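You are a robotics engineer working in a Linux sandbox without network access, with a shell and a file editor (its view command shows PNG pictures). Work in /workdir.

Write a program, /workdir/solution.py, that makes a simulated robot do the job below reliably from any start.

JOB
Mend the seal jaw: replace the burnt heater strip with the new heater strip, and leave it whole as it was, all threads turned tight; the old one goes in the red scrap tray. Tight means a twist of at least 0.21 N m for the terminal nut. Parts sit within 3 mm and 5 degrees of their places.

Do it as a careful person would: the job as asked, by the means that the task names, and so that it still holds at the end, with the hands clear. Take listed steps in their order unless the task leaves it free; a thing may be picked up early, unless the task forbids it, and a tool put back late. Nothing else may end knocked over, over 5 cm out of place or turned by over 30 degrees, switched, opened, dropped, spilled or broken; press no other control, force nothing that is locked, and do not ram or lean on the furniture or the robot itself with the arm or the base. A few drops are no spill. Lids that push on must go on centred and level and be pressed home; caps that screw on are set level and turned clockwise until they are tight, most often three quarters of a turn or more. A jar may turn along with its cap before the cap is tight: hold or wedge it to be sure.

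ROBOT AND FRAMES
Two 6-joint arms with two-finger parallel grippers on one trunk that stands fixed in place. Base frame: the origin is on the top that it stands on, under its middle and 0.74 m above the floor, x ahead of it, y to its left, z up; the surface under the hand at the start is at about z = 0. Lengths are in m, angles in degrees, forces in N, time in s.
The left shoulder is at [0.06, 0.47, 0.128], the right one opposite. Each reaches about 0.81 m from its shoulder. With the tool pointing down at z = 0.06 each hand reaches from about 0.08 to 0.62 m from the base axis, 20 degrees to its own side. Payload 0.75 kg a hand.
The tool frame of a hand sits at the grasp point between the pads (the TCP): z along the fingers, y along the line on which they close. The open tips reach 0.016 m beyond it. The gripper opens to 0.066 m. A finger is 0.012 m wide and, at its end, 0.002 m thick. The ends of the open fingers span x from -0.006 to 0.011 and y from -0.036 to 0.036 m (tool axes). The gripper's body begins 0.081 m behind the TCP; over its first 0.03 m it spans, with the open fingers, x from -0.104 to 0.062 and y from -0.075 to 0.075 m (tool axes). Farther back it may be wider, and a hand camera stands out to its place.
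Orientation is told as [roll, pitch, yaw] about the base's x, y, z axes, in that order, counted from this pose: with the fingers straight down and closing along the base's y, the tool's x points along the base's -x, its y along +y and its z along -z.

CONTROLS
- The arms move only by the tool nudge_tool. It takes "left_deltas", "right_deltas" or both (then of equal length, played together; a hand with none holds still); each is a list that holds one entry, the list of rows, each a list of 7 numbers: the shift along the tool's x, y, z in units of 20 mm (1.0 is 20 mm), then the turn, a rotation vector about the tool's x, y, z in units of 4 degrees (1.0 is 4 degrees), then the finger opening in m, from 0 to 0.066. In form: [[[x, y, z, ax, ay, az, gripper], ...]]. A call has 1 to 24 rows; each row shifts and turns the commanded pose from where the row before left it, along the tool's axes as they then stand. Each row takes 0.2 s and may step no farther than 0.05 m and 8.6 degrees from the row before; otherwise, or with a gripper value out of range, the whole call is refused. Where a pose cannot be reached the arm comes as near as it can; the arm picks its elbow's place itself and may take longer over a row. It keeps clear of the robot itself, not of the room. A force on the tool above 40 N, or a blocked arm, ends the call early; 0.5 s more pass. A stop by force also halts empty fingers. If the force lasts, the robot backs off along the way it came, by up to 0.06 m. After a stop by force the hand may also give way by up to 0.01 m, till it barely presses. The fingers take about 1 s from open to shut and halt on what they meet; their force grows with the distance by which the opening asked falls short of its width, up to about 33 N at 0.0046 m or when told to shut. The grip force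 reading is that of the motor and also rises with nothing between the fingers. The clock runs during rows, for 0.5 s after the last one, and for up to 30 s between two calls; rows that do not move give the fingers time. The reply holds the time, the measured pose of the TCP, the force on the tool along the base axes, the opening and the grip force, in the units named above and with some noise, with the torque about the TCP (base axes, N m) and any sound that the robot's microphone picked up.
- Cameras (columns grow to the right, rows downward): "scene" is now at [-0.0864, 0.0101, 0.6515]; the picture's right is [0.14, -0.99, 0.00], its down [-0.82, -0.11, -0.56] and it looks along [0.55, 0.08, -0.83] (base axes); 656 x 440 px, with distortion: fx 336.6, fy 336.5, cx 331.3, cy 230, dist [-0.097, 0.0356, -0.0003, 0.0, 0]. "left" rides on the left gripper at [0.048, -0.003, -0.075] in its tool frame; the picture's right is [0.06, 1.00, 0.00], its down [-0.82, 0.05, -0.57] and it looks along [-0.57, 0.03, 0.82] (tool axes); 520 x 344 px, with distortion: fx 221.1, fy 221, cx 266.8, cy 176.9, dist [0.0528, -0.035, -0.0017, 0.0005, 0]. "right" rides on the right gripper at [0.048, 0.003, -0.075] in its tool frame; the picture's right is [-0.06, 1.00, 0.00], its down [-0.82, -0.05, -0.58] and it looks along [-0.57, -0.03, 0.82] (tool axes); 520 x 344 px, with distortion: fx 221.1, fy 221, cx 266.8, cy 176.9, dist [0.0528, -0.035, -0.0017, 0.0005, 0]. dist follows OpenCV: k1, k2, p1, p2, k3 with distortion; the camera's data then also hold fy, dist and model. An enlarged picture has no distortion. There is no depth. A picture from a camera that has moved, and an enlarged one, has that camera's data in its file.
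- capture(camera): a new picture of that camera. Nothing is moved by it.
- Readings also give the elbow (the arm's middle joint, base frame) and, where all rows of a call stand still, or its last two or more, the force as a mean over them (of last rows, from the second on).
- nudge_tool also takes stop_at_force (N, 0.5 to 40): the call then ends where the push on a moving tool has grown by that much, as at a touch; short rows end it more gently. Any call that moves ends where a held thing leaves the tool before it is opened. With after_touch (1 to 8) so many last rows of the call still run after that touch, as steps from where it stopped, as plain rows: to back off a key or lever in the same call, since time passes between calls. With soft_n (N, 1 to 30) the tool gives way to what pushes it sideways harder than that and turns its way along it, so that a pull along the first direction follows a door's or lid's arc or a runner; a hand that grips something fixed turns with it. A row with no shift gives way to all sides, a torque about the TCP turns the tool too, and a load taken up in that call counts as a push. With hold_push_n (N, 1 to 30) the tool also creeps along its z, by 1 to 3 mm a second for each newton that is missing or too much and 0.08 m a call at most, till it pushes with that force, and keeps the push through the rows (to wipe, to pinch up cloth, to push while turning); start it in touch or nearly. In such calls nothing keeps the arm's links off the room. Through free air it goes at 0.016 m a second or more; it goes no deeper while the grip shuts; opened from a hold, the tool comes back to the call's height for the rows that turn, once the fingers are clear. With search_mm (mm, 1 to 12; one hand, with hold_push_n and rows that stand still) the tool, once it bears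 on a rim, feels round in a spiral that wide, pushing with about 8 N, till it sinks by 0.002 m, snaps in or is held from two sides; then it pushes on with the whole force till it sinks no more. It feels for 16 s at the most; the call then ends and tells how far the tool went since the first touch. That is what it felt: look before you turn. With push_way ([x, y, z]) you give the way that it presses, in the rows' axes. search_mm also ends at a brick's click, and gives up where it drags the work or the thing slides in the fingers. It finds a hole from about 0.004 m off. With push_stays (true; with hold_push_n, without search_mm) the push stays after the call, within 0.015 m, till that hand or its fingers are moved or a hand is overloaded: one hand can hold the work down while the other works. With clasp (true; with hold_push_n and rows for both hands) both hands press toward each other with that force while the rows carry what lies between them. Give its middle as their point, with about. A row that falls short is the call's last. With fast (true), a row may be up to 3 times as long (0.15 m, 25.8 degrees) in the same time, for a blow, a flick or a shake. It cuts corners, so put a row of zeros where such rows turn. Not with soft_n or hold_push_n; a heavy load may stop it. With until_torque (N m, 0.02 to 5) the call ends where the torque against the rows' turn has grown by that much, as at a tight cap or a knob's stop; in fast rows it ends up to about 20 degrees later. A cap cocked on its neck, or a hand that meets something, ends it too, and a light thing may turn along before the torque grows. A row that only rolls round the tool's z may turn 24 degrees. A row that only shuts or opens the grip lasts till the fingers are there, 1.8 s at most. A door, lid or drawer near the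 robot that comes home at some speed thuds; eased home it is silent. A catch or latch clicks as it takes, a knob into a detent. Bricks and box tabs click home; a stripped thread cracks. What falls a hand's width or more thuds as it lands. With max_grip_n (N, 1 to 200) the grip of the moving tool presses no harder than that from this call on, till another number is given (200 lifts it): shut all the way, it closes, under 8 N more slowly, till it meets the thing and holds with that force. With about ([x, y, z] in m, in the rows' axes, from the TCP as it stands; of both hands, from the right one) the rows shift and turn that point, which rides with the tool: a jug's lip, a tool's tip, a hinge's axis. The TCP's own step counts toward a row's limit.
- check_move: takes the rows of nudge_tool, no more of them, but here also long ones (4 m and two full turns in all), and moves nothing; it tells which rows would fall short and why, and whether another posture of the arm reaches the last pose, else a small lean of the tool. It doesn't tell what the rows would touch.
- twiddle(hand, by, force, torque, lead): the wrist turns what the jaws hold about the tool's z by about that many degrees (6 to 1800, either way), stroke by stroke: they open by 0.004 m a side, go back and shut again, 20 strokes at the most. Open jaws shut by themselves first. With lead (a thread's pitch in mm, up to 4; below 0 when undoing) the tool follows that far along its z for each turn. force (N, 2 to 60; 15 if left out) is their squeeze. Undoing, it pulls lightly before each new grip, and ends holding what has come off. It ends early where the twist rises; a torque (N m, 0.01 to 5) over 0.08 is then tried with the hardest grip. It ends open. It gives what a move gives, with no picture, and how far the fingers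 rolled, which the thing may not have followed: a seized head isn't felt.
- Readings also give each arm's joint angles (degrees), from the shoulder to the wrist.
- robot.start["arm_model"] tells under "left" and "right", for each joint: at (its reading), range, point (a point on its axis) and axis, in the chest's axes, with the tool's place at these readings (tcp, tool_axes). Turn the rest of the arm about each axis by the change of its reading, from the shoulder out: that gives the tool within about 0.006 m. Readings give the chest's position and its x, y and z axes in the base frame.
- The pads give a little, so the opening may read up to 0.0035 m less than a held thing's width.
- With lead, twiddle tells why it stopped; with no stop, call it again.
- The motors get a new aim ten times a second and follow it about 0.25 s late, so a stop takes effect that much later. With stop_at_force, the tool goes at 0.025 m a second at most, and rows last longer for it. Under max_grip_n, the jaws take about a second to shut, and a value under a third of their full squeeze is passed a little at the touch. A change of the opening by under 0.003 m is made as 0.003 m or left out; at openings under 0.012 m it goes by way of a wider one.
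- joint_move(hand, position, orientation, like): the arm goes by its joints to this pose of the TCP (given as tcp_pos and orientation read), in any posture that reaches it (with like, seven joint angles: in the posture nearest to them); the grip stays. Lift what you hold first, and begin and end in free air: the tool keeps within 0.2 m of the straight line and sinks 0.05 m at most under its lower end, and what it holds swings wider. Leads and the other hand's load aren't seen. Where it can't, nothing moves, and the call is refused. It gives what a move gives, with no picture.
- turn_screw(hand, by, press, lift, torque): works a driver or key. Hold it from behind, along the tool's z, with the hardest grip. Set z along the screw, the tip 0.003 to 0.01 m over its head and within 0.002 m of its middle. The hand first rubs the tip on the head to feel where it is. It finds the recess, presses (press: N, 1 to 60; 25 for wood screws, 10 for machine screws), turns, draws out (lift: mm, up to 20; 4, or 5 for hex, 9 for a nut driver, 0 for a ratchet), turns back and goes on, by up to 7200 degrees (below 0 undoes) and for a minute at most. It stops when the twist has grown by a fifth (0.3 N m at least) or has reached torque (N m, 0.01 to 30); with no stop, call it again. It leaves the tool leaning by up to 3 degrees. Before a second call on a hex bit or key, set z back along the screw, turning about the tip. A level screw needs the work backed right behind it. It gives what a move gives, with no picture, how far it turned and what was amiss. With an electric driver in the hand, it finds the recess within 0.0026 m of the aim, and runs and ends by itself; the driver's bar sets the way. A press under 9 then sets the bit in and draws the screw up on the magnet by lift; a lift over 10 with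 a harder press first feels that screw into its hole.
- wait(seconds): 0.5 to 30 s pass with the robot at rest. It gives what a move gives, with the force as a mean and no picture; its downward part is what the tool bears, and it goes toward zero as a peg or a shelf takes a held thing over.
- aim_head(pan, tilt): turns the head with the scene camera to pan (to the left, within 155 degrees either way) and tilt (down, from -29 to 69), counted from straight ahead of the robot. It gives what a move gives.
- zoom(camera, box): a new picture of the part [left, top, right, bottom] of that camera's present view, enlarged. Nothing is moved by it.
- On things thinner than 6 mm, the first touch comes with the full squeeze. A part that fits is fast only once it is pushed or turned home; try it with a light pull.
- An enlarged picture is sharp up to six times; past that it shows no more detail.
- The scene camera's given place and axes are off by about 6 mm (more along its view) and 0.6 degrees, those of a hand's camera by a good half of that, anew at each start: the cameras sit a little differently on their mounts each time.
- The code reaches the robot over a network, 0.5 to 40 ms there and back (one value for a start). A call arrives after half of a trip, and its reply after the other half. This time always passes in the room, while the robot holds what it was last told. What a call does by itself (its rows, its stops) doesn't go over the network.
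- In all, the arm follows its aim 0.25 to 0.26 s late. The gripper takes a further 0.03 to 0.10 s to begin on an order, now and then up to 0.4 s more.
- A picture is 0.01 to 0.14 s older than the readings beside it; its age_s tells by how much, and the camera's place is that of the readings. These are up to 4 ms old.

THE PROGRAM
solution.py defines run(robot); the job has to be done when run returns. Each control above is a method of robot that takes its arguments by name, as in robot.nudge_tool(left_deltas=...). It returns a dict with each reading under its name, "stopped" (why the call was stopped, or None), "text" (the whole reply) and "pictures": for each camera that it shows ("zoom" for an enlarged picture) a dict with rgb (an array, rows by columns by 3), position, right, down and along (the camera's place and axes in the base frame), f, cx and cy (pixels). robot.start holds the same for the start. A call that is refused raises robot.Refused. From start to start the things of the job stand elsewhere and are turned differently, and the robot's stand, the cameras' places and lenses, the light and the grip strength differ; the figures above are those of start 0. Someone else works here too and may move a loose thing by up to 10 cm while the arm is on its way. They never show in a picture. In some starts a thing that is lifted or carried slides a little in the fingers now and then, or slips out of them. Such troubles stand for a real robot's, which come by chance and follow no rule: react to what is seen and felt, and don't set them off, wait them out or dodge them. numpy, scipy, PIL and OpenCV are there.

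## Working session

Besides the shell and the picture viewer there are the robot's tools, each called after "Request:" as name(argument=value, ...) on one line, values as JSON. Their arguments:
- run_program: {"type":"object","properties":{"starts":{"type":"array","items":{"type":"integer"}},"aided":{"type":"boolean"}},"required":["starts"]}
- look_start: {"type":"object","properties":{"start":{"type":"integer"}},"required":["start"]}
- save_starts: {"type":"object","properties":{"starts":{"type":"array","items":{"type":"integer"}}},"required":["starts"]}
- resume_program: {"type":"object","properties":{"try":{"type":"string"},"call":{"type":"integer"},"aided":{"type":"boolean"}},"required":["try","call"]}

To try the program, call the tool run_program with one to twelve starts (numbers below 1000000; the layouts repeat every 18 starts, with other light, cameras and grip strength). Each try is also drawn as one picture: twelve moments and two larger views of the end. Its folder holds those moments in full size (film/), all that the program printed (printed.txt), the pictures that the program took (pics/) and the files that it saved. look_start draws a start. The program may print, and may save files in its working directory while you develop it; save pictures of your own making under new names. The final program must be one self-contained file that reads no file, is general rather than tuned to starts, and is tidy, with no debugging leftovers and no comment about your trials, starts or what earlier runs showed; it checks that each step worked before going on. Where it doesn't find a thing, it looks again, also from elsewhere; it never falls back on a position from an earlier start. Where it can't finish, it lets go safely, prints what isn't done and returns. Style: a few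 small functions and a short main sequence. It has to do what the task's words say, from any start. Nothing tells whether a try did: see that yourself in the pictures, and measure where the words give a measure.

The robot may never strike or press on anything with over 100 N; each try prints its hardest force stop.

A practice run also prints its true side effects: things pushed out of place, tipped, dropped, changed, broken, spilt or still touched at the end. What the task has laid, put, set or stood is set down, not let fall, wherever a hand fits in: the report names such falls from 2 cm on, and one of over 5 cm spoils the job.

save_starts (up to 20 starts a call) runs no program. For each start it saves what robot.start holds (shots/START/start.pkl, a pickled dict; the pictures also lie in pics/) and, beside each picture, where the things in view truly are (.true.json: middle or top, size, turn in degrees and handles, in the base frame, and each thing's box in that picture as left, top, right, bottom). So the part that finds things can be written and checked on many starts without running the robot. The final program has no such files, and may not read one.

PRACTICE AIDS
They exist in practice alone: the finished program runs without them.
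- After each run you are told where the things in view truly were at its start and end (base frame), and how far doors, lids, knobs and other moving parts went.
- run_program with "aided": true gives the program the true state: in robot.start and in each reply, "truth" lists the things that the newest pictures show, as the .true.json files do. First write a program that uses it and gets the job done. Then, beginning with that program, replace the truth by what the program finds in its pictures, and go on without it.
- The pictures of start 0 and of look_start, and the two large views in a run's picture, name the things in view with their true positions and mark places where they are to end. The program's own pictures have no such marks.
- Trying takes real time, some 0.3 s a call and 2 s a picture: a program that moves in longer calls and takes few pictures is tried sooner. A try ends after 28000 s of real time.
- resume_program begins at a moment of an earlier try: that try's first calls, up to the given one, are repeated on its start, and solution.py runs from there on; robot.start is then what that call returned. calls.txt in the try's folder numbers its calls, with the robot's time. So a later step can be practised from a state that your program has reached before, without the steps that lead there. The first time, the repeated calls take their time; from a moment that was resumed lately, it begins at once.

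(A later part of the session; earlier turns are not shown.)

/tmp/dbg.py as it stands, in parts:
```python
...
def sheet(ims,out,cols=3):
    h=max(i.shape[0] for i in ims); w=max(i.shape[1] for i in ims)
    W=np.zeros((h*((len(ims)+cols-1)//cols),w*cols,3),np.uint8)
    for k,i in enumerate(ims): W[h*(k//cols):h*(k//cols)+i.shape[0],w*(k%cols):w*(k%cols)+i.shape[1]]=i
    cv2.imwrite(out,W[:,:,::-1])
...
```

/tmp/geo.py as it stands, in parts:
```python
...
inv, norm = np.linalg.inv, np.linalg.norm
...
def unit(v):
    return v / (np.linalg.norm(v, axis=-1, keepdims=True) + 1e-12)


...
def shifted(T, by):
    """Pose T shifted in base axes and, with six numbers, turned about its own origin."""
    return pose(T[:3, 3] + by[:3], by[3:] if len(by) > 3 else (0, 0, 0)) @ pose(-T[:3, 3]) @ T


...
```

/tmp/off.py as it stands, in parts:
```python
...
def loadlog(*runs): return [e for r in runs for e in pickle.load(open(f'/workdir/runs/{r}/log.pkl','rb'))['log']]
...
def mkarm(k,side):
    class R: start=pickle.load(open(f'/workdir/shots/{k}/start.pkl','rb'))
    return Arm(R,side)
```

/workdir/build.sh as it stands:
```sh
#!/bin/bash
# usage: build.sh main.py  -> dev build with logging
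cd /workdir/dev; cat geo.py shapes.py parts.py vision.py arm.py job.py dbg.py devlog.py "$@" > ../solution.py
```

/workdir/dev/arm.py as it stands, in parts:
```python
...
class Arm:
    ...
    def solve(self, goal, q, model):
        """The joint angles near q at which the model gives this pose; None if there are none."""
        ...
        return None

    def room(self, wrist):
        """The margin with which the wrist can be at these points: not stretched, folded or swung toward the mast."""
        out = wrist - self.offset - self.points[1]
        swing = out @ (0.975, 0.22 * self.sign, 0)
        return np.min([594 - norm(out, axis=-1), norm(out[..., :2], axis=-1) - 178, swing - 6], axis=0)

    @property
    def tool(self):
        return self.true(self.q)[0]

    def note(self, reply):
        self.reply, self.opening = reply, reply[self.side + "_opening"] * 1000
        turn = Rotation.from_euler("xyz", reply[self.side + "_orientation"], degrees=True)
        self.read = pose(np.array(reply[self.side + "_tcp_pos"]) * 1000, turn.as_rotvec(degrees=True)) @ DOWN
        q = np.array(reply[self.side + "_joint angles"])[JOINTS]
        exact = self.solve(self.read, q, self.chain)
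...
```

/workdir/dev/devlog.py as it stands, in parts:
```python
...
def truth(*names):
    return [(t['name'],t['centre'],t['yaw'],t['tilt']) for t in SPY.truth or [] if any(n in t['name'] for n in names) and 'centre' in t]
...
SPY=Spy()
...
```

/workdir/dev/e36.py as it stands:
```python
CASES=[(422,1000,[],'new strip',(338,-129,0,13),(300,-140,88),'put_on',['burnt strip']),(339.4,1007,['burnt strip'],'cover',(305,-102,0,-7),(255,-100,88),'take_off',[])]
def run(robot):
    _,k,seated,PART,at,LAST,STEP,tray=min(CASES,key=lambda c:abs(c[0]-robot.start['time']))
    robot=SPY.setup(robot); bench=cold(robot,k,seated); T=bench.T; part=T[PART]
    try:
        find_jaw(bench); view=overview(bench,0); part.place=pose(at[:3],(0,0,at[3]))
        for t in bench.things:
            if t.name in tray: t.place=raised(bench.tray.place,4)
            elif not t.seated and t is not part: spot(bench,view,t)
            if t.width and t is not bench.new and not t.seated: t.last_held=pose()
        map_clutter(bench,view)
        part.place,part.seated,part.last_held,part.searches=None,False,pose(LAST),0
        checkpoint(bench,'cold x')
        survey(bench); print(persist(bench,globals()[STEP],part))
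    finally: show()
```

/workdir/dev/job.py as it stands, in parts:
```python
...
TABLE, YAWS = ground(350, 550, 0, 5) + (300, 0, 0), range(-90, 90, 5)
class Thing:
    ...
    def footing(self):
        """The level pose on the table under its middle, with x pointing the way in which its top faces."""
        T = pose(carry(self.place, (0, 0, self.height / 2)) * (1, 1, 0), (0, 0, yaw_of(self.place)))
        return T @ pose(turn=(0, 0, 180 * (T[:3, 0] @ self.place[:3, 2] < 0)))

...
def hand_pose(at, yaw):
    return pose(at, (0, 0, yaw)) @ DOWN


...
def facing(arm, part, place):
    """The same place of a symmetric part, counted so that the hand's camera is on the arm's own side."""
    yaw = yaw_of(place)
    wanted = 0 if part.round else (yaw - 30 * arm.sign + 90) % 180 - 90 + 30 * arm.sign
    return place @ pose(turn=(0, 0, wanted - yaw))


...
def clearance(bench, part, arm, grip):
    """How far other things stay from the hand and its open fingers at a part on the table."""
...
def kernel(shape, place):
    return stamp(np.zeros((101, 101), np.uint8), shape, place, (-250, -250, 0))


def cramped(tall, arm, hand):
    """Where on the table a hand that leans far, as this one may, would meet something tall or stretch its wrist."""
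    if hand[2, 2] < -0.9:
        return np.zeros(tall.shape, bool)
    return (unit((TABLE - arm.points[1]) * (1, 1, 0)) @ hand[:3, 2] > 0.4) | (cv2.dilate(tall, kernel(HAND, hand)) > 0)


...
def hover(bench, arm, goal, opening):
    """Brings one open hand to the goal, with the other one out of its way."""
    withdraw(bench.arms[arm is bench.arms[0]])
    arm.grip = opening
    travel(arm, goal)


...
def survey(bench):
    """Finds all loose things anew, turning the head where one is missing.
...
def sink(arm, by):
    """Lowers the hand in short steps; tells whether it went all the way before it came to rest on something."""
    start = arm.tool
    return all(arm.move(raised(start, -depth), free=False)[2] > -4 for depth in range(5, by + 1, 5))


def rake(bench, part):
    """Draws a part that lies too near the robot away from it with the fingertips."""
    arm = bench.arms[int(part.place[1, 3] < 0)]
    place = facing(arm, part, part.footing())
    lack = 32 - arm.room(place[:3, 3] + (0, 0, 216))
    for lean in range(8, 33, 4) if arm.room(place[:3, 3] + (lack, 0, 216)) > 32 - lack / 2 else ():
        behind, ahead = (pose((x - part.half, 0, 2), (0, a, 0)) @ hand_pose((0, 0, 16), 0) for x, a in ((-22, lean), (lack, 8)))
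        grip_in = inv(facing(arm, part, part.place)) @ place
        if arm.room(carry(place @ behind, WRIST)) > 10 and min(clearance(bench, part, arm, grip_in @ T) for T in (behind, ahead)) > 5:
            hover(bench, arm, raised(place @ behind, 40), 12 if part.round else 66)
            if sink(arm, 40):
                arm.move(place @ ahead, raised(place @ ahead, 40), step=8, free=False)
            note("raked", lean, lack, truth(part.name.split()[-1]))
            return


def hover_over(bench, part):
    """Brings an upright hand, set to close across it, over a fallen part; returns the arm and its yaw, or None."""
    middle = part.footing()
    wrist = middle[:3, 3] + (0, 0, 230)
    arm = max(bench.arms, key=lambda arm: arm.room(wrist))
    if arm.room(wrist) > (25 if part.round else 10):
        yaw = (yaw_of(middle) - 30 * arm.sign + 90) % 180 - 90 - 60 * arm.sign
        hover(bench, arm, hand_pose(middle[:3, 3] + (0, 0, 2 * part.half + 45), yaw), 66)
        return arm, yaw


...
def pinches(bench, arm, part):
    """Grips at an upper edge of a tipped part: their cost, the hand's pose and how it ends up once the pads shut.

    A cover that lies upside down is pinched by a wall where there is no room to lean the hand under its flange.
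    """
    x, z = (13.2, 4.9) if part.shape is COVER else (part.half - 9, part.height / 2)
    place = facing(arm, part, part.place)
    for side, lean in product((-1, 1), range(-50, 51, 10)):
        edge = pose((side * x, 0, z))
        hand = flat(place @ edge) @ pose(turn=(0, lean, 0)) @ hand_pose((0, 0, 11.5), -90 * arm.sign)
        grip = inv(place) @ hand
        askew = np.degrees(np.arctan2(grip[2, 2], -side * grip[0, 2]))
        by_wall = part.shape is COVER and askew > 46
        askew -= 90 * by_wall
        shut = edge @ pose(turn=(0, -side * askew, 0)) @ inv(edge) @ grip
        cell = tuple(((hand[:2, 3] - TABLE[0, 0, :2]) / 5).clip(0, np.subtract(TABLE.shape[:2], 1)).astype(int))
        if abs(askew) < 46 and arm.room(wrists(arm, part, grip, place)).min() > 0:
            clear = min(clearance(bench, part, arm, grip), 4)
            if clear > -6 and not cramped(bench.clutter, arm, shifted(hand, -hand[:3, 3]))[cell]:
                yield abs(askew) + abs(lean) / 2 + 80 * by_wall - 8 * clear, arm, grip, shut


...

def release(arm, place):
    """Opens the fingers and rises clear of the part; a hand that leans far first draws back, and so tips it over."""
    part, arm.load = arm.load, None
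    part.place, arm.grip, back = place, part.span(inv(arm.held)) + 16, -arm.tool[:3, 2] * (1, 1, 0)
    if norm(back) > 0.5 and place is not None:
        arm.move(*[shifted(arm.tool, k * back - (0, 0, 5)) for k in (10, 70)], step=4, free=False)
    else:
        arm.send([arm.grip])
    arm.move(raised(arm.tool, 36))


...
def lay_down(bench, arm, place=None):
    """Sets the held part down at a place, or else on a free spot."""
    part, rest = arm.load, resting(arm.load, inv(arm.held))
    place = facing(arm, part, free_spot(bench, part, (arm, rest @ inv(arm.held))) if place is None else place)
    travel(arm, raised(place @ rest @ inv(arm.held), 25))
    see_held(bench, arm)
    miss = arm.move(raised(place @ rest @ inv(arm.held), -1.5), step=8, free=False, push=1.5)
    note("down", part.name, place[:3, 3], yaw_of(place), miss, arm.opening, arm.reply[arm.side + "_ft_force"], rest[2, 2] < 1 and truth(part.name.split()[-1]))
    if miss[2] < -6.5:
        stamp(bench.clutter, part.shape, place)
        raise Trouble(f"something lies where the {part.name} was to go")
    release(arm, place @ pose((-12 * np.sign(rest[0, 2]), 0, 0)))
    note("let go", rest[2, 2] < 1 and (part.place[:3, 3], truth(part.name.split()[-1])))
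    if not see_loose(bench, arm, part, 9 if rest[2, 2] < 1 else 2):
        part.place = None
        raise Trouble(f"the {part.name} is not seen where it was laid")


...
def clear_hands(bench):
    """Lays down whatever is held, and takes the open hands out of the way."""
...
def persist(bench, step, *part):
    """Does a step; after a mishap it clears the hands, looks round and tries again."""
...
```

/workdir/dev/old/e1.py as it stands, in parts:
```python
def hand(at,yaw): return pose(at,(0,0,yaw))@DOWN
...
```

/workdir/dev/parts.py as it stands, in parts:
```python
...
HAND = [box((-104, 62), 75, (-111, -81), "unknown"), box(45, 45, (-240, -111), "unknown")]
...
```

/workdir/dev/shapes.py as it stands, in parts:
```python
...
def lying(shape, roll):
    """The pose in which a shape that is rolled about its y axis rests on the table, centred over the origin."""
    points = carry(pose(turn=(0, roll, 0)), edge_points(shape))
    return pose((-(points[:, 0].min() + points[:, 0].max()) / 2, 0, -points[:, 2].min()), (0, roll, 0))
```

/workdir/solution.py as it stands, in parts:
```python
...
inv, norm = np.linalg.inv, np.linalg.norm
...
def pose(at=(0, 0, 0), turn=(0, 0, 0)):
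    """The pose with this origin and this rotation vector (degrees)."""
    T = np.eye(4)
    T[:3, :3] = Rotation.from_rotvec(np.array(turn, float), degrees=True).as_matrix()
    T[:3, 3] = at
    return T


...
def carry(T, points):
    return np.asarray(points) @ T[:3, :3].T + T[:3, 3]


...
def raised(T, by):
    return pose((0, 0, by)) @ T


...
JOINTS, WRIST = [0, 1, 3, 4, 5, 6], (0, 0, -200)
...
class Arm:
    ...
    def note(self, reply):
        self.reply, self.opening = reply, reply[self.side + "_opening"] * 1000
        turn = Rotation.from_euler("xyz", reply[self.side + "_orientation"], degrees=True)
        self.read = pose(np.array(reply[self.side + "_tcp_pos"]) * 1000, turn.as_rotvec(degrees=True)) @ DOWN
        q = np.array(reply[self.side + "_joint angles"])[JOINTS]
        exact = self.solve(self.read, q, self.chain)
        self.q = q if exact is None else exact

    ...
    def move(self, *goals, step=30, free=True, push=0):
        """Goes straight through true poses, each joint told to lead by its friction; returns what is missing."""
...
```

```bash
cd /workdir; python3 - <<'E'
import re
p='/workdir/dev/job.py'; s=open(p).read()
def rep(a,b):
    global s
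    assert s.count(a)==1,(s.count(a),a); s=s.replace(a,b)
rep("hand_pose((0, 0, 11.5), -90","hand_pose((0, 0, 12.5), -90")
a=s.index("def rake("); b=s.index("def hover_over")
s=s[:a]+'''def rake(bench, part):
    """Draws a part that lies too near the robot away from it with the fingertips."""
    arm = bench.arms[int(part.place[1, 3] < 0)]
    place = facing(arm, part, part.footing())
    room, farther = arm.room(place[:3, 3] + [(0, 0, 216), (10, 0, 216)])
    for lean in range(8, 33, 4) if room < min(farther, 30) else ():
        behind, ahead = (place @ pose((x - part.half, 0, 2), (0, a, 0)) @ hand_pose((0, 0, 16), 0)
                         for x, a in ((-22, lean), (40 - room, 8)))
        clear = min(clearance(bench, part, arm, inv(facing(arm, part, part.place)) @ T) for T in (behind, ahead))
        if arm.room(carry(behind, WRIST)) > 10 and clear > 5:
            hover(bench, arm, raised(behind, 40), 12 if part.round else 66)
            if sink(arm, 40):
                arm.move(ahead, raised(ahead, 40), step=8, free=False)
            note("raked", lean, room, truth(part.name.split()[-1]))
            return


'''+s[b:]
open(p,'w').write(s)
p='/workdir/dev/e36.py'; s=open(p).read()
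s=s.replace("        survey(bench); print(persist(bench,globals()[STEP],part))","""        for attempt in range(4):
            try:
                if attempt: clear_hands(bench)
                survey(bench); globals()[STEP](bench,part); print('OK'); break
            except (Trouble,robot.Refused) as t: note('TROUBLE',SPY.calls,t)""")
open(p,'w').write(s)
E
cat dev/off.py; ./build.sh e36.py; python3 -c "import ast;ast.parse(open('solution.py').read())"
```

```text
import pickle,sys
for f in 'geo shapes parts vision arm job dbg'.split(): exec(open(f'/workdir/dev/{f}.py').read())
def mkview(d):
    v=View.__new__(View); v.__dict__.update(d); v.rgb=v.rgb.astype(np.float32); v.tones=tones(v.rgb); return v
def loadlog(*runs): return [e for r in runs for e in pickle.load(open(f'/workdir/runs/{r}/log.pkl','rb'))['log']]
def groups(e): return [[(globals()[n] if n!='?' else fingers(e['opening']),T) for n,T in g] for g in e['seen']]
def mkarm(k,side):
    class R: start=pickle.load(open(f'/workdir/shots/{k}/start.pkl','rb'))
    return Arm(R,side)
```

Request:
resume_program(try="065_start1007", call=206, aided=true)

```text
start 1007: the program ran to its end; ended at 478 s after 107 calls; force stops 0; side effects: none; picture: runs/068_start1007/film.png
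truly, at the start (base frame, m): new heater strip middle [0.384, -0.33, 0.005], turned -93.0 degrees; seal cover middle [0.25, -0.1, 0.047], turned -90.0 degrees; clamp frame middle [0.25, -0.1, 0.05], turned -90.0 degrees; terminal nut middle [0.25, 0.0, 0.073], turned -90.0 degrees; terminal nut middle [0.25, -0.2, 0.073], turned -90.0 degrees; red scrap tray top [0.36, 0.18, 0.004], turned -90.0 degrees; leaflet middle [0.552, -0.074, 0.133], turned -93.0 degrees; red scrap tray middle [0.36, 0.18, 0.015], turned -90.0 degrees
truly, at the end (base frame, m): new heater strip middle [0.384, -0.33, 0.005], turned -93.0 degrees; seal cover middle [0.465, -0.412, 0.011], turned -120.0 degrees; clamp frame middle [0.324, -0.396, 0.004], turned -90.0 degrees; ceramic bush middle [0.248, 0.19, 0.006], turned -90.0 degrees; ceramic bush middle [0.438, -0.333, 0.006], turned -90.0 degrees; terminal nut middle [0.248, 0.135, 0.008], turned -107.0 degrees; terminal nut middle [0.258, -0.32, 0.008], turned 39.0 degrees; burnt heater strip middle [0.25, -0.1, 0.041], turned -90.0 degrees; red scrap tray top [0.36, 0.18, 0.004], turned -90.0 degrees; red scrap tray middle [0.36, 0.18, 0.015], turned -90.0 degrees; leaflet middle [0.552, -0.074, 0.133], turned -93.0 degrees
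loat64(1.0))
spot frame 0.99 (array([ 328.25, -397.32,   -1.51]), np.float64(-0.09702731242013128), np.float64(0.9999999999999999))
spot right bush 1.0 (array([249.16, 190.42,  -1.17]), np.float64(0.06807941559727786), np.float64(1.0))
spot left bush 1.0 (array([ 441.59, -332.81,   -0.52]), np.float64(0.038014826109680336), np.float64(1.0))
spot right nut 1.0 (array([248.41, 134.81,  -0.26]), np.float64(-0.03701782622743422), np.float64(1.0))
spot left nut 1.0 (array([ 260.87, -322.12,   -0.58]), np.float64(-0.025821702972505235), np.float64(1.0))
== 24 t=360.9 cold x []
found on jaw False
spot cover 0.51 (array([ 314.3, -105.1,   17.5]), np.float64(171.46454749323533), np.float64(2.220446049250313e-16))
spot cover 0.55 (array([ 314.14, -106.33,   17.31]), np.float64(171.63149035264013), np.float64(2.220446049250313e-16))
spot cover 0.62 (array([ 314.51, -104.09,   17.63]), np.float64(171.69716305605647), np.float64(2.220446049250313e-16))
TROUBLE 59 the cover is lost
spot cover 0.67 (array([ 314.24, -104.49,   19.17]), np.float64(171.20900427187289), np.float64(2.220446049250313e-16))
examined cover [0.43 0.33 0.63 0.64 0.28 0.18 0.03 0.25 0.19 0.72 0.77 0.07 0.21] [ 317.4  -106.38   19.6 ] [-0.08 99.23 -0.09] [('seal cover', [0.305, -0.103, 0.018], -9
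pinch right [-9.91  0.06 -0.01] [ 0.56 -0.91  0.35 -0.04  0.09 -0.14]
pluck 9.0 [('seal cover', [0.305, -0.103, 0.018], -99.0, 99)]
down cover [ 470. -415.    0.] -29.999999999999996 [ 0.75  1.13  0.65 -0.32  0.01 -0.69] 9.0 [-2.6, -0.2, 0.3] [('seal cover', [0.466, -0.411, 0.021], -119.0, 50)]
let go (array([ 480.39, -421.  ,    0.  ]), [('seal cover', [0.465, -0.412, 0.011], -120.0, 0)])
fetch cover right [ 0. -0. 90.]
!! 102 ['time: 473.9', 'right hand out of reach, approached as far as the arm can: row 2 (row 2: joint 5 at its end (1 is at the shoulder); short by 0.006 m and 0.0 degre
TROUBLE 103 the right arm was stopped on its way
!! 104 ['time: 475.4', 'right hand out of reach, approached as far as the arm can: row 1 (row 1: joint 5 at its end (1 is at the shoulder); short by 0.007 m and 0.0 degre
TROUBLE 105 the right arm was stopped on its way
!! 106 ['time: 476.9', 'right hand out of reach, approached as far as the arm can: row 1 (row 1: joint 5 at its end (1 is at the shoulder); short by 0.008 m and 1.0 degre
TROUBLE 107 the right arm was stopped on its way

cost {'joint_move': (7, 9, 6), 'nudge_tool': (21, 115, 104), 'capture': (14, 17, 0), 'zoom': (61, 147, 0), 'aim_head': (4, 8, 22)} real 370
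```

```bash
cd /workdir; python3 - <<'E'
import re
p='/workdir/dev/job.py'; s=open(p).read()
def rep(a,b):
    global s
    assert s.count(a)==1,(s.count(a),a); s=s.replace(a,b)
rep('''would meet something tall or stretch its wrist."""''','''would meet something tall or strain its wrist."""''')
rep('''    return (unit((TABLE - arm.points[1]) * (1, 1, 0)) @ hand[:3, 2] > 0.4) | (cv2.dilate(tall, kernel(HAND, hand)) > 0)
''','''    bend = arm.bend(TABLE[:, :, None] + carry(hand, WRIST) + [(0, 0, 0), (0, 0, 110)], hand[:3, 2])
    return (abs(bend - 70) > 46).any(-1) | (cv2.dilate(tall, kernel(HAND, hand)) > 0)
''')
rep("shifted(hand, -hand[:3, 3])","shifted(hand, hand[:3, 3] * (-1, -1, 0))")
rep("release(arm, place @ pose((-12 * np.sign(rest[0, 2]), 0, 0)))","release(arm, place)")
open(p,'w').write(s)
p='/workdir/dev/arm.py'; s=open(p).read()
rep('''    @property
    def tool(self):''','''    def bend(self, wrist, way):
        """The angle between the forearm, with the wrist at these points, and a hand that points that way."""
        out = wrist - self.offset - self.points[1]
        slope = np.arcsin(unit(out)[..., 2]) - np.arccos(np.minimum(norm(out, axis=-1) / 606, 1))
        return np.degrees(np.arccos(unit(out * (1, 1, 0)) @ way * np.cos(slope) + way[2] * np.sin(slope)))

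    @property
    def tool(self):''')
open(p,'w').write(s)
p='/workdir/dev/e36.py'; s=open(p).read()
s=s.replace("None,False,pose(LAST),0","None,False,pose(LAST),1")
open(p,'w').write(s)
open('/workdir/dev/flip.py','w').write('''
_resting=resting; FL=[0]
def resting(part,grip):
    r=_resting(part,grip)
    if r[2,2]<1 and not FL[0]:
        FL[0]=1; return raised(lying(part.shape,-np.sign(grip[0,3])*128),2)
    return r
''')
E
cat > dev/t65.py <<'E'
exec(open('/workdir/dev/off.py').read())
arm=mkarm(0,'right')
print(norm(arm.points[2]-arm.points[1]),norm(arm.points[4]-arm.points[2]))
for at,lean in (((300,-200,40),0),((300,-200,40),40),((400,-400,130),40),((300,-200,130),-30)):
    H=pose(at,(0,lean,0))@hand_pose((0,0,0),90); q=arm.solve(H,arm.solve(hand_pose(at,90),arm.q,arm.chain),arm.chain)
    print(q,arm.bend(carry(H,WRIST),H[:3,2]))
E
python3 dev/t65.py; ./build.sh e36.py flip.py
```

```text
305.8717378248602 300.03523126459663
[ 48.38  10.92 113.99  -0.03  55.13 -41.65] 55.829584293997925
[ 36.26  30.75  92.04  22.31  91.22 -60.23] 91.67265973464862
[  8.52  26.37  80.58   5.87 112.64 -81.24] 113.05438908860201
[ 62.58  -4.93 120.43 -33.04  54.56 -10.29] 55.20294226858687
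```

Request:
resume_program(try="065_start1007", call=206, aided=true)

```text
start 1007: the program ran to its end; ended at 512 s after 140 calls; force stops 0; side effects: none; picture: runs/069_start1007/film.png
truly, at the start (base frame, m): new heater strip middle [0.384, -0.33, 0.005], turned -93.0 degrees; seal cover middle [0.25, -0.1, 0.047], turned -90.0 degrees; clamp frame middle [0.25, -0.1, 0.05], turned -90.0 degrees; terminal nut middle [0.25, 0.0, 0.073], turned -90.0 degrees; terminal nut middle [0.25, -0.2, 0.073], turned -90.0 degrees; red scrap tray top [0.36, 0.18, 0.004], turned -90.0 degrees; leaflet middle [0.552, -0.074, 0.133], turned -93.0 degrees; red scrap tray middle [0.36, 0.18, 0.015], turned -90.0 degrees
truly, at the end (base frame, m): new heater strip middle [0.384, -0.33, 0.005], turned -93.0 degrees; seal cover middle [0.445, -0.415, 0.011], turned -121.0 degrees; clamp frame middle [0.324, -0.396, 0.004], turned -90.0 degrees; ceramic bush middle [0.248, 0.19, 0.006], turned -90.0 degrees; ceramic bush middle [0.438, -0.333, 0.006], turned -90.0 degrees; terminal nut middle [0.248, 0.135, 0.008], turned -107.0 degrees; terminal nut middle [0.258, -0.32, 0.008], turned 39.0 degrees; burnt heater strip middle [0.25, -0.1, 0.041], turned -90.0 degrees; red scrap tray top [0.36, 0.18, 0.004], turned -90.0 degrees; red scrap tray middle [0.36, 0.18, 0.015], turned -90.0 degrees; leaflet middle [0.552, -0.074, 0.133], turned -93.0 degrees
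array([ 328.25, -397.32,   -1.51]), np.float64(-0.09719221856572108), np.float64(0.9999999999999999))
spot right bush 1.0 (array([249.16, 190.42,  -1.17]), np.float64(0.06744385534798845), np.float64(1.0))
spot left bush 1.0 (array([ 441.59, -332.81,   -0.52]), np.float64(0.036958142963497205), np.float64(1.0))
spot right nut 1.0 (array([248.42, 134.82,  -0.28]), np.float64(-0.03308584679509744), np.float64(0.9999999999999999))
spot left nut 1.0 (array([ 260.87, -322.17,   -0.67]), np.float64(-0.09545516012615672), np.float64(1.0))
== 24 t=362.1 cold x []
spot cover 0.65 (array([ 314.37, -104.54,   18.98]), np.float64(171.2276569435553), np.float64(2.220446049250313e-16))
examined cover [ 0.44  0.26  0.62  0.63 -0.05  0.09  0.22  0.23  0.61  0.87  0.88  0.02  0.24] [ 313.02 -104.89   19.19] [-0.56 98.37 -0.64] [('seal cover', [0.305, -0.10
pinch right [-9.92 -0.05  0.  ] [ 0.12 -0.27  0.1   0.06  0.08 -0.01]
pluck 9.0 [('seal cover', [0.304, -0.102, 0.018], -99.0, 101)]
down cover [ 455. -425.    0.] -29.999999999999996 [ 2.24 -0.38  1.71 -0.26 -0.43  0.35] 9.0 [-0.4, -0.3, -4.9] [('seal cover', [0.453, -0.42, 0.015], -121.0, 128)]
let go (array([ 455., -425.,    0.]), [('seal cover', [0.445, -0.415, 0.011], -121.0, 180)])
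fetch cover right [ 0. -0. 90.]
TROUBLE 68 the cover is not where it was
spot cover 0.89 (array([ 457.36, -419.91,   -1.73]), np.float64(-30.31520018712278), np.float64(1.0))
examined cover [0.68 0.42 0.25 0.49 0.29 0.25 0.59 0.2  0.3  0.49 0.23 0.29 0.62] [ 443.4  -422.98    0.  ] [ 0.  0. -0.] [('seal cover', [0.445, -0.415, 0.011], -121.0, 
fetch cover right [ 0. -0. 90.]
TROUBLE 92 the cover is not where it was
spot cover 0.89 (array([ 457.31, -419.88,   -1.7 ]), np.float64(-30.276301664214294), np.float64(1.0))
examined cover [0.67 0.33 0.27 0.38 0.29 0.24 0.32 0.23 0.23 0.54 0.29 0.32 0.62] [ 443.51 -423.1     0.  ] [ 0.  0. -0.] [('seal cover', [0.445, -0.415, 0.011], -121.0, 
fetch cover right [ 0. -0. 90.]
TROUBLE 116 the cover is not where it was
spot cover 0.89 (array([ 457.22, -419.82,   -1.62]), np.float64(-30.211724976418278), np.float64(1.0))
examined cover [0.68 0.49 0.27 0.49 0.28 0.26 0.34 0.22 0.24 0.49 0.3  0.34 0.62] [ 443.29 -423.46    0.  ] [0. 0. 0.] [('seal cover', [0.445, -0.415, 0.011], -121.0, 180
fetch cover right [ 0. -0. 90.]
TROUBLE 140 the cover is not where it was

cost {'joint_move': (4, 6, 3), 'nudge_tool': (22, 154, 137), 'capture': (19, 22, 0), 'zoom': (89, 191, 0), 'aim_head': (6, 13, 25)} real 476
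```

```bash
cd /workdir/runs/069_start1007; grep "^  \[" notes.txt | sed -n '1,400p' | awk '/COVER/' | cut -c1-150 | sed -n '18,50p'; python3 - <<'E'
exec(open('/workdir/dev/off.py').read())
L=loadlog('069_start1007')
es=[e for e in L if e['side'] and e['seen'][0][0][0]=='COVER' and 75<e['call']<90]
e=es[0]; print(e['call'],len(es),len(e['views']))
sheet([cv2.resize(v['rgb'],None,fx=1.6,fy=1.6,interpolation=cv2.INTER_CUBIC) for v in e['views']],'/tmp/m.jpg',2)
E
```

```text
  [48] t=395.0 COVER share 0.30 x [-3.14 -4.53  0.91 -1.62 30.96  0.22] sd [1.64 3.12 2.42 2.2  1.22 1.49]
  [48] t=395.0 COVER share 0.31 x [-4.33 -0.74 -0.01 -0.2   2.7   0.86] sd [0.31 3.25 2.48 2.44 0.79 0.28]
  [48] t=395.0 COVER share 0.69 x [-5.2  -1.49 -7.27 -1.43 26.26  0.57] sd [3.16 2.86 2.25 1.08 4.42 0.51]
  [48] t=395.0 COVER share 0.95 x [-0.51  1.12 -2.4  -0.66  8.1   0.7 ] sd [0.17 1.69 1.69 1.12 0.58 0.18]
  [48] t=395.0 COVER share 0.96 x [  2.73   0.57  -0.65  -0.6  -21.64   0.89] sd [0.71 1.66 1.58 1.04 0.58 0.43]
  [48] t=395.0 COVER share 0.10 x [  8.43   1.68  -2.98   0.73 -11.19   0.53] sd [0.97 3.81 2.7  2.33 2.44 0.77]
  [48] t=395.0 COVER share 0.32 x [ 6.87 -2.36  0.02 -0.7   7.93  1.24] sd [1.28 3.18 2.33 2.33 4.94 0.3 ]
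  [52] t=402.1 COVER share 0.98 x [-0.92 -2.42  0.47 -0.48 -0.15  0.01] sd [0.28 1.88 1.89 0.96 1.75 0.2 ]
  [58] t=410.6 COVER share 1.00 x [-0.39 -0.01 -0.03 -0.11 -1.4   0.05] sd [0.82 0.9  0.32 0.09 1.23 0.36]
  [58] t=410.6 COVER share 1.00 x [-0.35 -0.08 -0.04 -0.11 -1.45  0.04] sd [1.36 1.93 0.42 0.09 1.7  0.38]
  [64] t=418.4 COVER share 0.75 x [-11.33  -1.31  -1.7   -0.11   0.22  -0.39] sd [0.86 0.89 0.53 1.06 1.44 0.61]
  [68] t=422.0 COVER share 0.63 x [-4.49 -0.01  8.24  3.08 -1.81  0.93] sd [0.57 0.78 1.32 1.25 1.49 0.18]
  [74] t=428.4 COVER share 0.00 x [-13.04  -0.4    0.01   0.01  -0.01  -0.48] sd [1.76 1.02 2.26 0.49 0.5  0.93]
  [75] t=428.4 COVER share 0.02 x [-3.48  2.7  -0.17 -0.   -0.   -0.27] sd [1.8  0.97 2.3  0.49 0.5  0.91]
  [76] t=428.4 COVER share 0.00 x [ 9.54 -3.38  0.15  0.    0.02 -0.05] sd [1.76 1.17 2.26 0.49 0.5  0.47]
  [77] t=428.4 COVER share 0.00 x [-2.29  1.07 -0.07 -0.    0.    0.04] sd [1.71 1.34 2.44 0.49 0.5  0.54]
  [78] t=428.4 COVER share 0.03 x [-3.11  0.52 -0.06 -0.04 -0.01  1.16] sd [1.78 1.09 2.23 0.49 0.5  0.53]
  [79] t=428.4 COVER share 0.89 x [ 5.56 -0.98 -1.73  0.03  0.22 -0.32] sd [1.8  0.41 1.65 0.47 0.49 0.54]
  [88] t=445.0 COVER share 0.68 x [-10.5   -9.69  10.82   0.81   0.33   0.79] sd [0.09 0.92 0.62 0.75 1.37 0.11]
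  [88] t=445.0 COVER share 0.50 x [-9.13 -0.08 -4.3   1.19 -5.87  0.74] sd [0.52 1.34 0.72 0.65 3.41 0.15]
  [88] t=445.0 COVER share 0.33 x [ -7.    -7.14   1.46   1.23 -25.17   0.57] sd [0.52 2.73 1.97 0.63 3.03 0.34]
  [88] t=445.0 COVER share 0.57 x [-20.55  -5.32  -0.68   1.81  15.89   0.89] sd [0.28 3.21 3.21 1.13 1.6  0.25]
  [88] t=445.0 COVER share 0.37 x [-15.03 -10.8    1.46   0.92  14.2    0.9 ] sd [0.59 1.98 1.36 0.73 2.98 0.21]
  [88] t=445.0 COVER share 0.33 x [-10.37  -3.94   2.76   1.26  -2.46   0.76] sd [0.72 1.04 0.66 0.68 3.62 0.1 ]
  [88] t=445.0 COVER share 0.67 x [-10.52 -10.17   8.11   0.98   1.06   0.8 ] sd [0.11 0.91 0.62 0.8  3.02 0.11]
  [88] t=445.0 COVER share 0.28 x [-10.28  -4.29   3.61   1.27   2.07   0.81] sd [0.6  1.15 0.97 0.67 2.89 0.09]
  [88] t=445.0 COVER share 0.38 x [ -6.14 -10.01   0.53   1.09 -11.44   0.7 ] sd [0.64 1.89 1.28 0.7  3.25 0.19]
  [88] t=445.0 COVER share 0.57 x [ -1.65  -3.53  -0.24   0.16 -10.44   0.69] sd [0.24 3.5  3.36 0.96 1.66 0.19]
  [88] t=445.0 COVER share 0.31 x [-14.88  -7.04   1.3    0.79  30.61   1.03] sd [0.55 2.94 2.05 0.66 3.21 0.4 ]
  [88] t=445.0 COVER share 0.37 x [-11.53  -5.24  -0.42   1.     1.83   0.79] sd [0.59 2.68 2.   0.73 3.54 0.11]
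  [88] t=445.0 COVER share 0.70 x [-10.58  -0.09  -2.1    1.21  -0.21   0.78] sd [0.73 0.85 0.64 0.66 3.31 0.09]
  [92] t=452.3 COVER share 0.70 x [-1.05 -2.31 11.29  0.6  -1.15 -0.19] sd [0.5  0.77 0.58 1.06 1.52 0.12]
  [98] t=458.6 COVER share 0.00 x [-12.91   0.68   0.     0.    -0.     0.15] sd [1.8  1.09 2.28 0.49 0.5  0.86]
88 13 3
```

View /tmp/m.jpg

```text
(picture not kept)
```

```bash
cd /workdir; cat dev/vision.py
```

```text
# ---------------------------------------------------------------- fitting shapes to pictures

def tones(rgb):
    """Brightness and two hues, on a logarithmic scale so that steps do not depend on the light."""
    mix = np.array([[0.35, 0.55, 0.1], [1.3, -1.3, 0], [0.5, 0.5, -1]], np.float32)
    return np.log(np.asarray(rgb, np.float32) + 14) @ mix.T


GAMMA, BLOOM, PLAY = 2.2, 0.1, 0.45
SEEN, CLEAR, SURE = 0.58, 0.74, 0.8
TONES = tones(list(PAINTS.values()))


class View:
    """A picture with its lens."""

    def __init__(self, picture):
        self.rgb = np.asarray(picture["rgb"], np.float32)
        self.f = np.array([picture["f"], picture.get("fy", picture["f"])])
        self.centre = np.array([picture["cx"], picture["cy"]])
        self.dist = np.array(picture.get("dist", np.zeros(5)), float)
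        self.told = pose(np.array(picture["position"]) * 1000)
        axes = np.array([picture["right"], picture["down"], picture["along"]]).T
        self.told[:3, :3] = Rotation.from_matrix(axes).as_matrix()
        self.tones = tones(self.rgb)

    def pixels(self, points):
        """Where points given in the camera's axes appear."""
        x, y = (points[..., :2] / np.maximum(points[..., 2:], 1)).T
        k1, k2, p1, p2, k3 = self.dist
        r = np.minimum(x * x + y * y, 2.0)
        scale = 1 + r * (k1 + r * (k2 + r * k3))
        bent = [x * scale + 2 * p1 * x * y + p2 * (r + 2 * x * x),
                y * scale + 2 * p2 * x * y + p1 * (r + 2 * y * y)]
        return np.array(bent).T * self.f + self.centre

    def rays(self, pixels):
        lens = np.array([[self.f[0], 0, self.centre[0]], [0, self.f[1], self.centre[1]], [0, 0, 1]])
        flat = cv2.undistortPoints(np.array(pixels, float).reshape(-1, 1, 2), lens, self.dist)[:, 0]
        return np.c_[flat, np.ones(len(flat))]

    def shows(self, points, margin=4):
        at = self.pixels(points)
        inside = (at > margin).all(-1) & (at < np.array(self.rgb.shape[1::-1]) - 1 - margin).all(-1)
        return inside & (points[..., 2] > 20) & (norm(points[..., :2], axis=-1) < 1.1 * points[..., 2])


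def sample(image, at):
    at = np.ascontiguousarray(at, np.float32)
    return cv2.remap(image, at, None, cv2.INTER_LINEAR, borderMode=cv2.BORDER_REPLICATE)


def cast(rays, things):
    """Depth and paint of what each ray from the camera meets first; things are (shape, pose)."""
    depth, paint = np.full(len(rays), 1e4), np.full(len(rays), PAINT["table"])
    for shape, T in things:
        back = inv(T)
        local = (rays @ back[:3, :3].T).astype(np.float32)
        for solid in shape:
            normals = solid.planes[:, :3].astype(np.float32)
            rate = normals @ local.T + np.float32(1e-9)
            t = -(normals @ back[:3, 3] + solid.planes[:, 3]).astype(np.float32)[:, None] / rate
            enter, leave = np.where(rate < 0, t, -1e9).max(0), np.where(rate > 0, t, 1e9).min(0)
            hit = (enter < leave) & (enter > 0) & (enter < depth)
            depth[hit], paint[hit] = enter[hit], solid.paint
    return depth, paint


def outline(view, sought, others):
    """The visible colour edges of the sought things: points, directions across them, steps of tone, weights.

    A fourth number of each step tells how far any other step will do, as with shiny or shaded things.
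    """
    points = points_of(sought)
    ways = np.vstack([s.ways @ T[:3, :3].T for shape, T in sought for s in shape])
    keep = view.shows(points)
    points, ways = points[keep], ways[keep]
    along = view.pixels(points + ways / 2) - view.pixels(points - ways / 2)
    aside = unit(np.cross(points, ways)) * points[:, 2:] / view.f[0]
    across = unit(along[:, ::-1] * [1, -1])
    across *= np.sign(((view.pixels(points + aside) - view.pixels(points)) * across).sum(1))[:, None]
    rays = np.vstack([points + aside * k for k in (0.15, -0.15, 2, -2)])
    depth, paint = (v.reshape(4, -1) for v in cast(unit(rays), sought + others))
    keep = (paint[0] != paint[1]) & (paint[0] == paint[2]) & (paint[1] == paint[3])
    keep &= (abs(depth[:2].min(0) - norm(points, axis=1)) < 1.5) & (paint != PAINT["unknown"]).all(0)
    step = TONES[paint[0]] - TONES[paint[1]]
    shiny, pale = ((paint[:2] == PAINT[name]).any(0) & (paint[:2] != PAINT["hole"]).all(0) for name in ("brass", "ceramic"))
    step[shiny, 0] *= 0.4
    keep &= norm(step, axis=1) > 0.3
    weight = np.minimum(norm(along, axis=1), 6) / 4
    return points[keep], across[keep], np.c_[step, 0.6 * (shiny | pale)][keep], weight[keep]


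def slopes(view, points, pivot):
    """How the points move in the picture with a shift (mm) and a turn (degrees) of the pivot."""
    local, here = carry(inv(pivot), points), view.pixels(points)
    moves = [pivot @ pose(d[:3], d[3:]) for d in np.eye(6) * 0.01]
    return here, np.stack([view.pixels(carry(M, local)) - here for M in moves], -1) / 0.01


def agreement(seen, step):
    """0 to 1: how well the steps of tone in a picture agree with the expected ones."""
    rise = np.maximum((seen * unit(step[..., :3])).sum(-1), step[..., 3] * (norm(seen, axis=-1) - 0.05))
    return np.tanh(np.maximum(rise, 0) / (0.45 * np.minimum(norm(step[..., :3], axis=-1), 1)))


def search(view, sought, others, pivot, doubt):
    """Coarse search for the motion of the pivot that lays the outline on the picture."""
    rng = np.random.default_rng(0)
    points, across, step, weight = outline(view, sought, others)
    if len(points) < 12:
        return np.zeros(6)
    pick = rng.choice(len(points), 200, p=weight / weight.sum())
    here, slope = slopes(view, points[pick], pivot)
    root = np.linalg.cholesky(doubt)
    slope, tries = slope @ root, rng.normal(size=(3000, 6))
    reach = np.sqrt((slope ** 2).sum((1, 2)).mean())
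    for k in range(7):
        blur = max(reach * 0.25 * 0.62 ** k, 1.2)
        at = here + (tries @ slope.reshape(-1, 6).T).reshape(len(tries), -1, 2)
        image, aside = cv2.GaussianBlur(view.tones, (0, 0), blur * 0.6), across[pick] * blur * 1.2
        score = agreement(sample(image, at + aside) - sample(image, at - aside), step[pick]).mean(1)
        score -= 0.004 * (tries ** 2).sum(1)
        best = tries[np.argsort(-score)[:60]]
        noise = rng.multivariate_normal(np.zeros(6), np.cov(best.T) * 0.5, 1200)
        tries = np.vstack([best, best[rng.integers(0, 60, 1200) * rng.integers(0, 2, 1200)] + noise])
    return root @ best[0]


def edge_offsets(view, here, across, step, reach):
    """How far across each outline point the picture's own edge lies, and how clear it is."""
    t = np.arange(-reach - 1, reach + 1.01, 0.5)
    along = across[:, ::-1] * [1, -1]
    at = here[:, None] + across[:, None] * t[:, None]
    rgb = sum(sample(view.rgb, at + along[:, None] * k) for k in (-1.5, -0.5, 0.5, 1.5)) / 4
    t = t[2:-2]
    clear = agreement(tones(rgb[:, 4:]) - tones(rgb[:, :-4]), step[:, None])
    light = (rgb / 255) ** GAMMA
    slope = norm(light[:, 4:] - light[:, :-4], axis=-1)
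    peak = np.zeros_like(clear, bool)
    peak[:, 1:-1] = (slope[:, 1:-1] >= slope[:, 2:]) & (slope[:, 1:-1] > slope[:, :-2])
    score = peak * clear * slope ** 0.3 * np.exp(-0.5 * (t / reach) ** 2)
    k, n = np.clip(score.argmax(1), 1, len(t) - 2), np.arange(len(here))
    a, b, c = slope[n, k - 1], slope[n, k], slope[n, k + 1]
    between = 0.25 * np.clip((a - c) / np.minimum(a - 2 * b + c, -1e-9), -1, 1)
    return t[k] + between - BLOOM * np.tanh(3 * step[:, 0]), (peak * clear)[n, k]


def fit(views, sought, others, pivot, doubt, coarse=True):
    """Moves the sought things as one until their outline lies on the pictures of one camera pose.

    All poses are in the camera's axes; doubt is the covariance of the pivot's shift and turn.
    Returns that shift and turn, the share of the outline that was found, and the doubt that is left.
    """
    x = search(views[0], sought, others, pivot, doubt) if coarse else np.zeros(6)
    for reach in (6, 4, 3, 2.5):
        moved, rows = pivot @ pose(x[:3], x[3:]), [np.zeros((0, 9))]
        now = [(shape, moved @ inv(pivot) @ T) for shape, T in sought]
        for view in views:
            points, across, step, weight = outline(view, now, others)
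            if len(points):
                here, slope = slopes(view, points, moved)
                grain = max(1, PLAY * view.f[0] / np.median(points[:, 2]))
                off, clear = edge_offsets(view, here, across, step, reach * grain)
                rows.append(np.c_[np.einsum("ni,nij->nj", across, slope) / grain, off / grain, clear, weight])
        rows = np.vstack(rows)
        if len(rows) < 12:
            return np.zeros(6), 0.0, doubt
        A, (off, clear, weight), dx = rows[:, :6], rows[:, 6:].T, np.zeros(6)
        for _ in range(6):
            w = 0.5 * weight * clear / (1 + ((off - A @ dx) / (reach / 3.5)) ** 2) ** 2
            left = inv(A.T * w @ A + inv(doubt))
            dx = left @ (A.T @ (w * off) - inv(doubt) @ x)
        step = pose(x[:3], x[3:]) @ pose(dx[:3], dx[3:])
        x = np.r_[step[:3, 3], turn_of(step)]
    found, telling = (abs(off - A @ dx) < 1.5) & (clear > 0.3), A[:, :2] ** 2 + 0.005 * (A[:, :2] ** 2).mean()
    each_way = min(np.average(found, weights=weight * w) for w in telling.T)
    return x, min(np.average(found, weights=weight), 1.5 * each_way), left


def ground(half_x, half_y, z, step):
    """A level grid of points round the origin."""
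    x, y = np.meshgrid(*[np.arange(-(h // step), h // step + 1) * step for h in (half_x, half_y)], indexing="ij")
    return np.dstack([x, y, x * 0 + z])


def top_view(view, points, others):
    """The picture's tones at a grid of points; not a number out of view and where the other things appear."""
    flat, image = points.reshape(-1, 3), view.tones.copy()
    for corners in [view.pixels(carry(T, solid.points)) for shape, T in others for solid in shape]:
        cv2.fillConvexPoly(image, cv2.convexHull(corners.astype(np.int32)), (np.nan,) * 3)
    image = sample(image, view.pixels(flat).reshape(*points.shape[:2], 2))
    image[~view.shows(flat).reshape(points.shape[:2])] = np.nan
    return image


def ridges(image, blur):
    """Steps of tone down the rows and along the columns, with strong ones counting no more than clear ones."""
    known, smooth = (cv2.GaussianBlur(v.astype(np.float32), (0, 0), blur) for v in (np.isfinite(image), np.nan_to_num(image)))
    steps = np.array(np.gradient(smooth / np.maximum(known, 0.01), axis=(0, 1))) * (known > 0.9)
    return steps / np.sqrt(0.05 ** 2 + (steps ** 2).sum((0, 3), keepdims=True))


def scan(view, sought, others, middle, reach, yaws):
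    """Level poses round the middle pose at which the picture looks most like the sought things, best first."""
    size = abs(points_of(sought)).max(0) * (1, 1, 0.7) + (10, 10, 0)
    wide, blur = reach + norm(size[:2]), 0.8 + norm(size[:2]) / 200
    top, found = top_view(view, carry(middle, ground(wide, wide, size[2], 2)), others), []
    for yaw in yaws:
        turned, patch = middle @ pose(turn=(0, 0, yaw)), ground(*size, 2)
        paints = cast(unit(carry(turned, patch).reshape(-1, 3)), [(shape, turned @ T) for shape, T in sought])[1]
        model = ridges(TONES[paints].reshape(patch.shape), blur)
        spin = cv2.getRotationMatrix2D((len(top) // 2,) * 2, -yaw, 1)
        image = ridges(cv2.warpAffine(top, spin, top.shape[:2], borderValue=(np.nan,) * 3), blur)
        score = sum(cv2.matchTemplate(a, b, cv2.TM_CCORR) for a, b in zip(image, model)) / (model ** 2).sum()
        for _ in range(4 if len(yaws) > 1 else 8):
            k = np.array(np.unravel_index(score.argmax(), score.shape))
            found.append((score.max(), turned @ pose((*(2 * k + 1 - score.shape), 0))))
            cv2.circle(score, (int(k[1]), int(k[0])), 12, 0, -1)
    found = [T for _, T in sorted(found, key=lambda pair: -pair[0])]
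    return [T for k, T in enumerate(found) if all(norm(T[:3, 3] - U[:3, 3]) > 20 for U in found[:k])]
```

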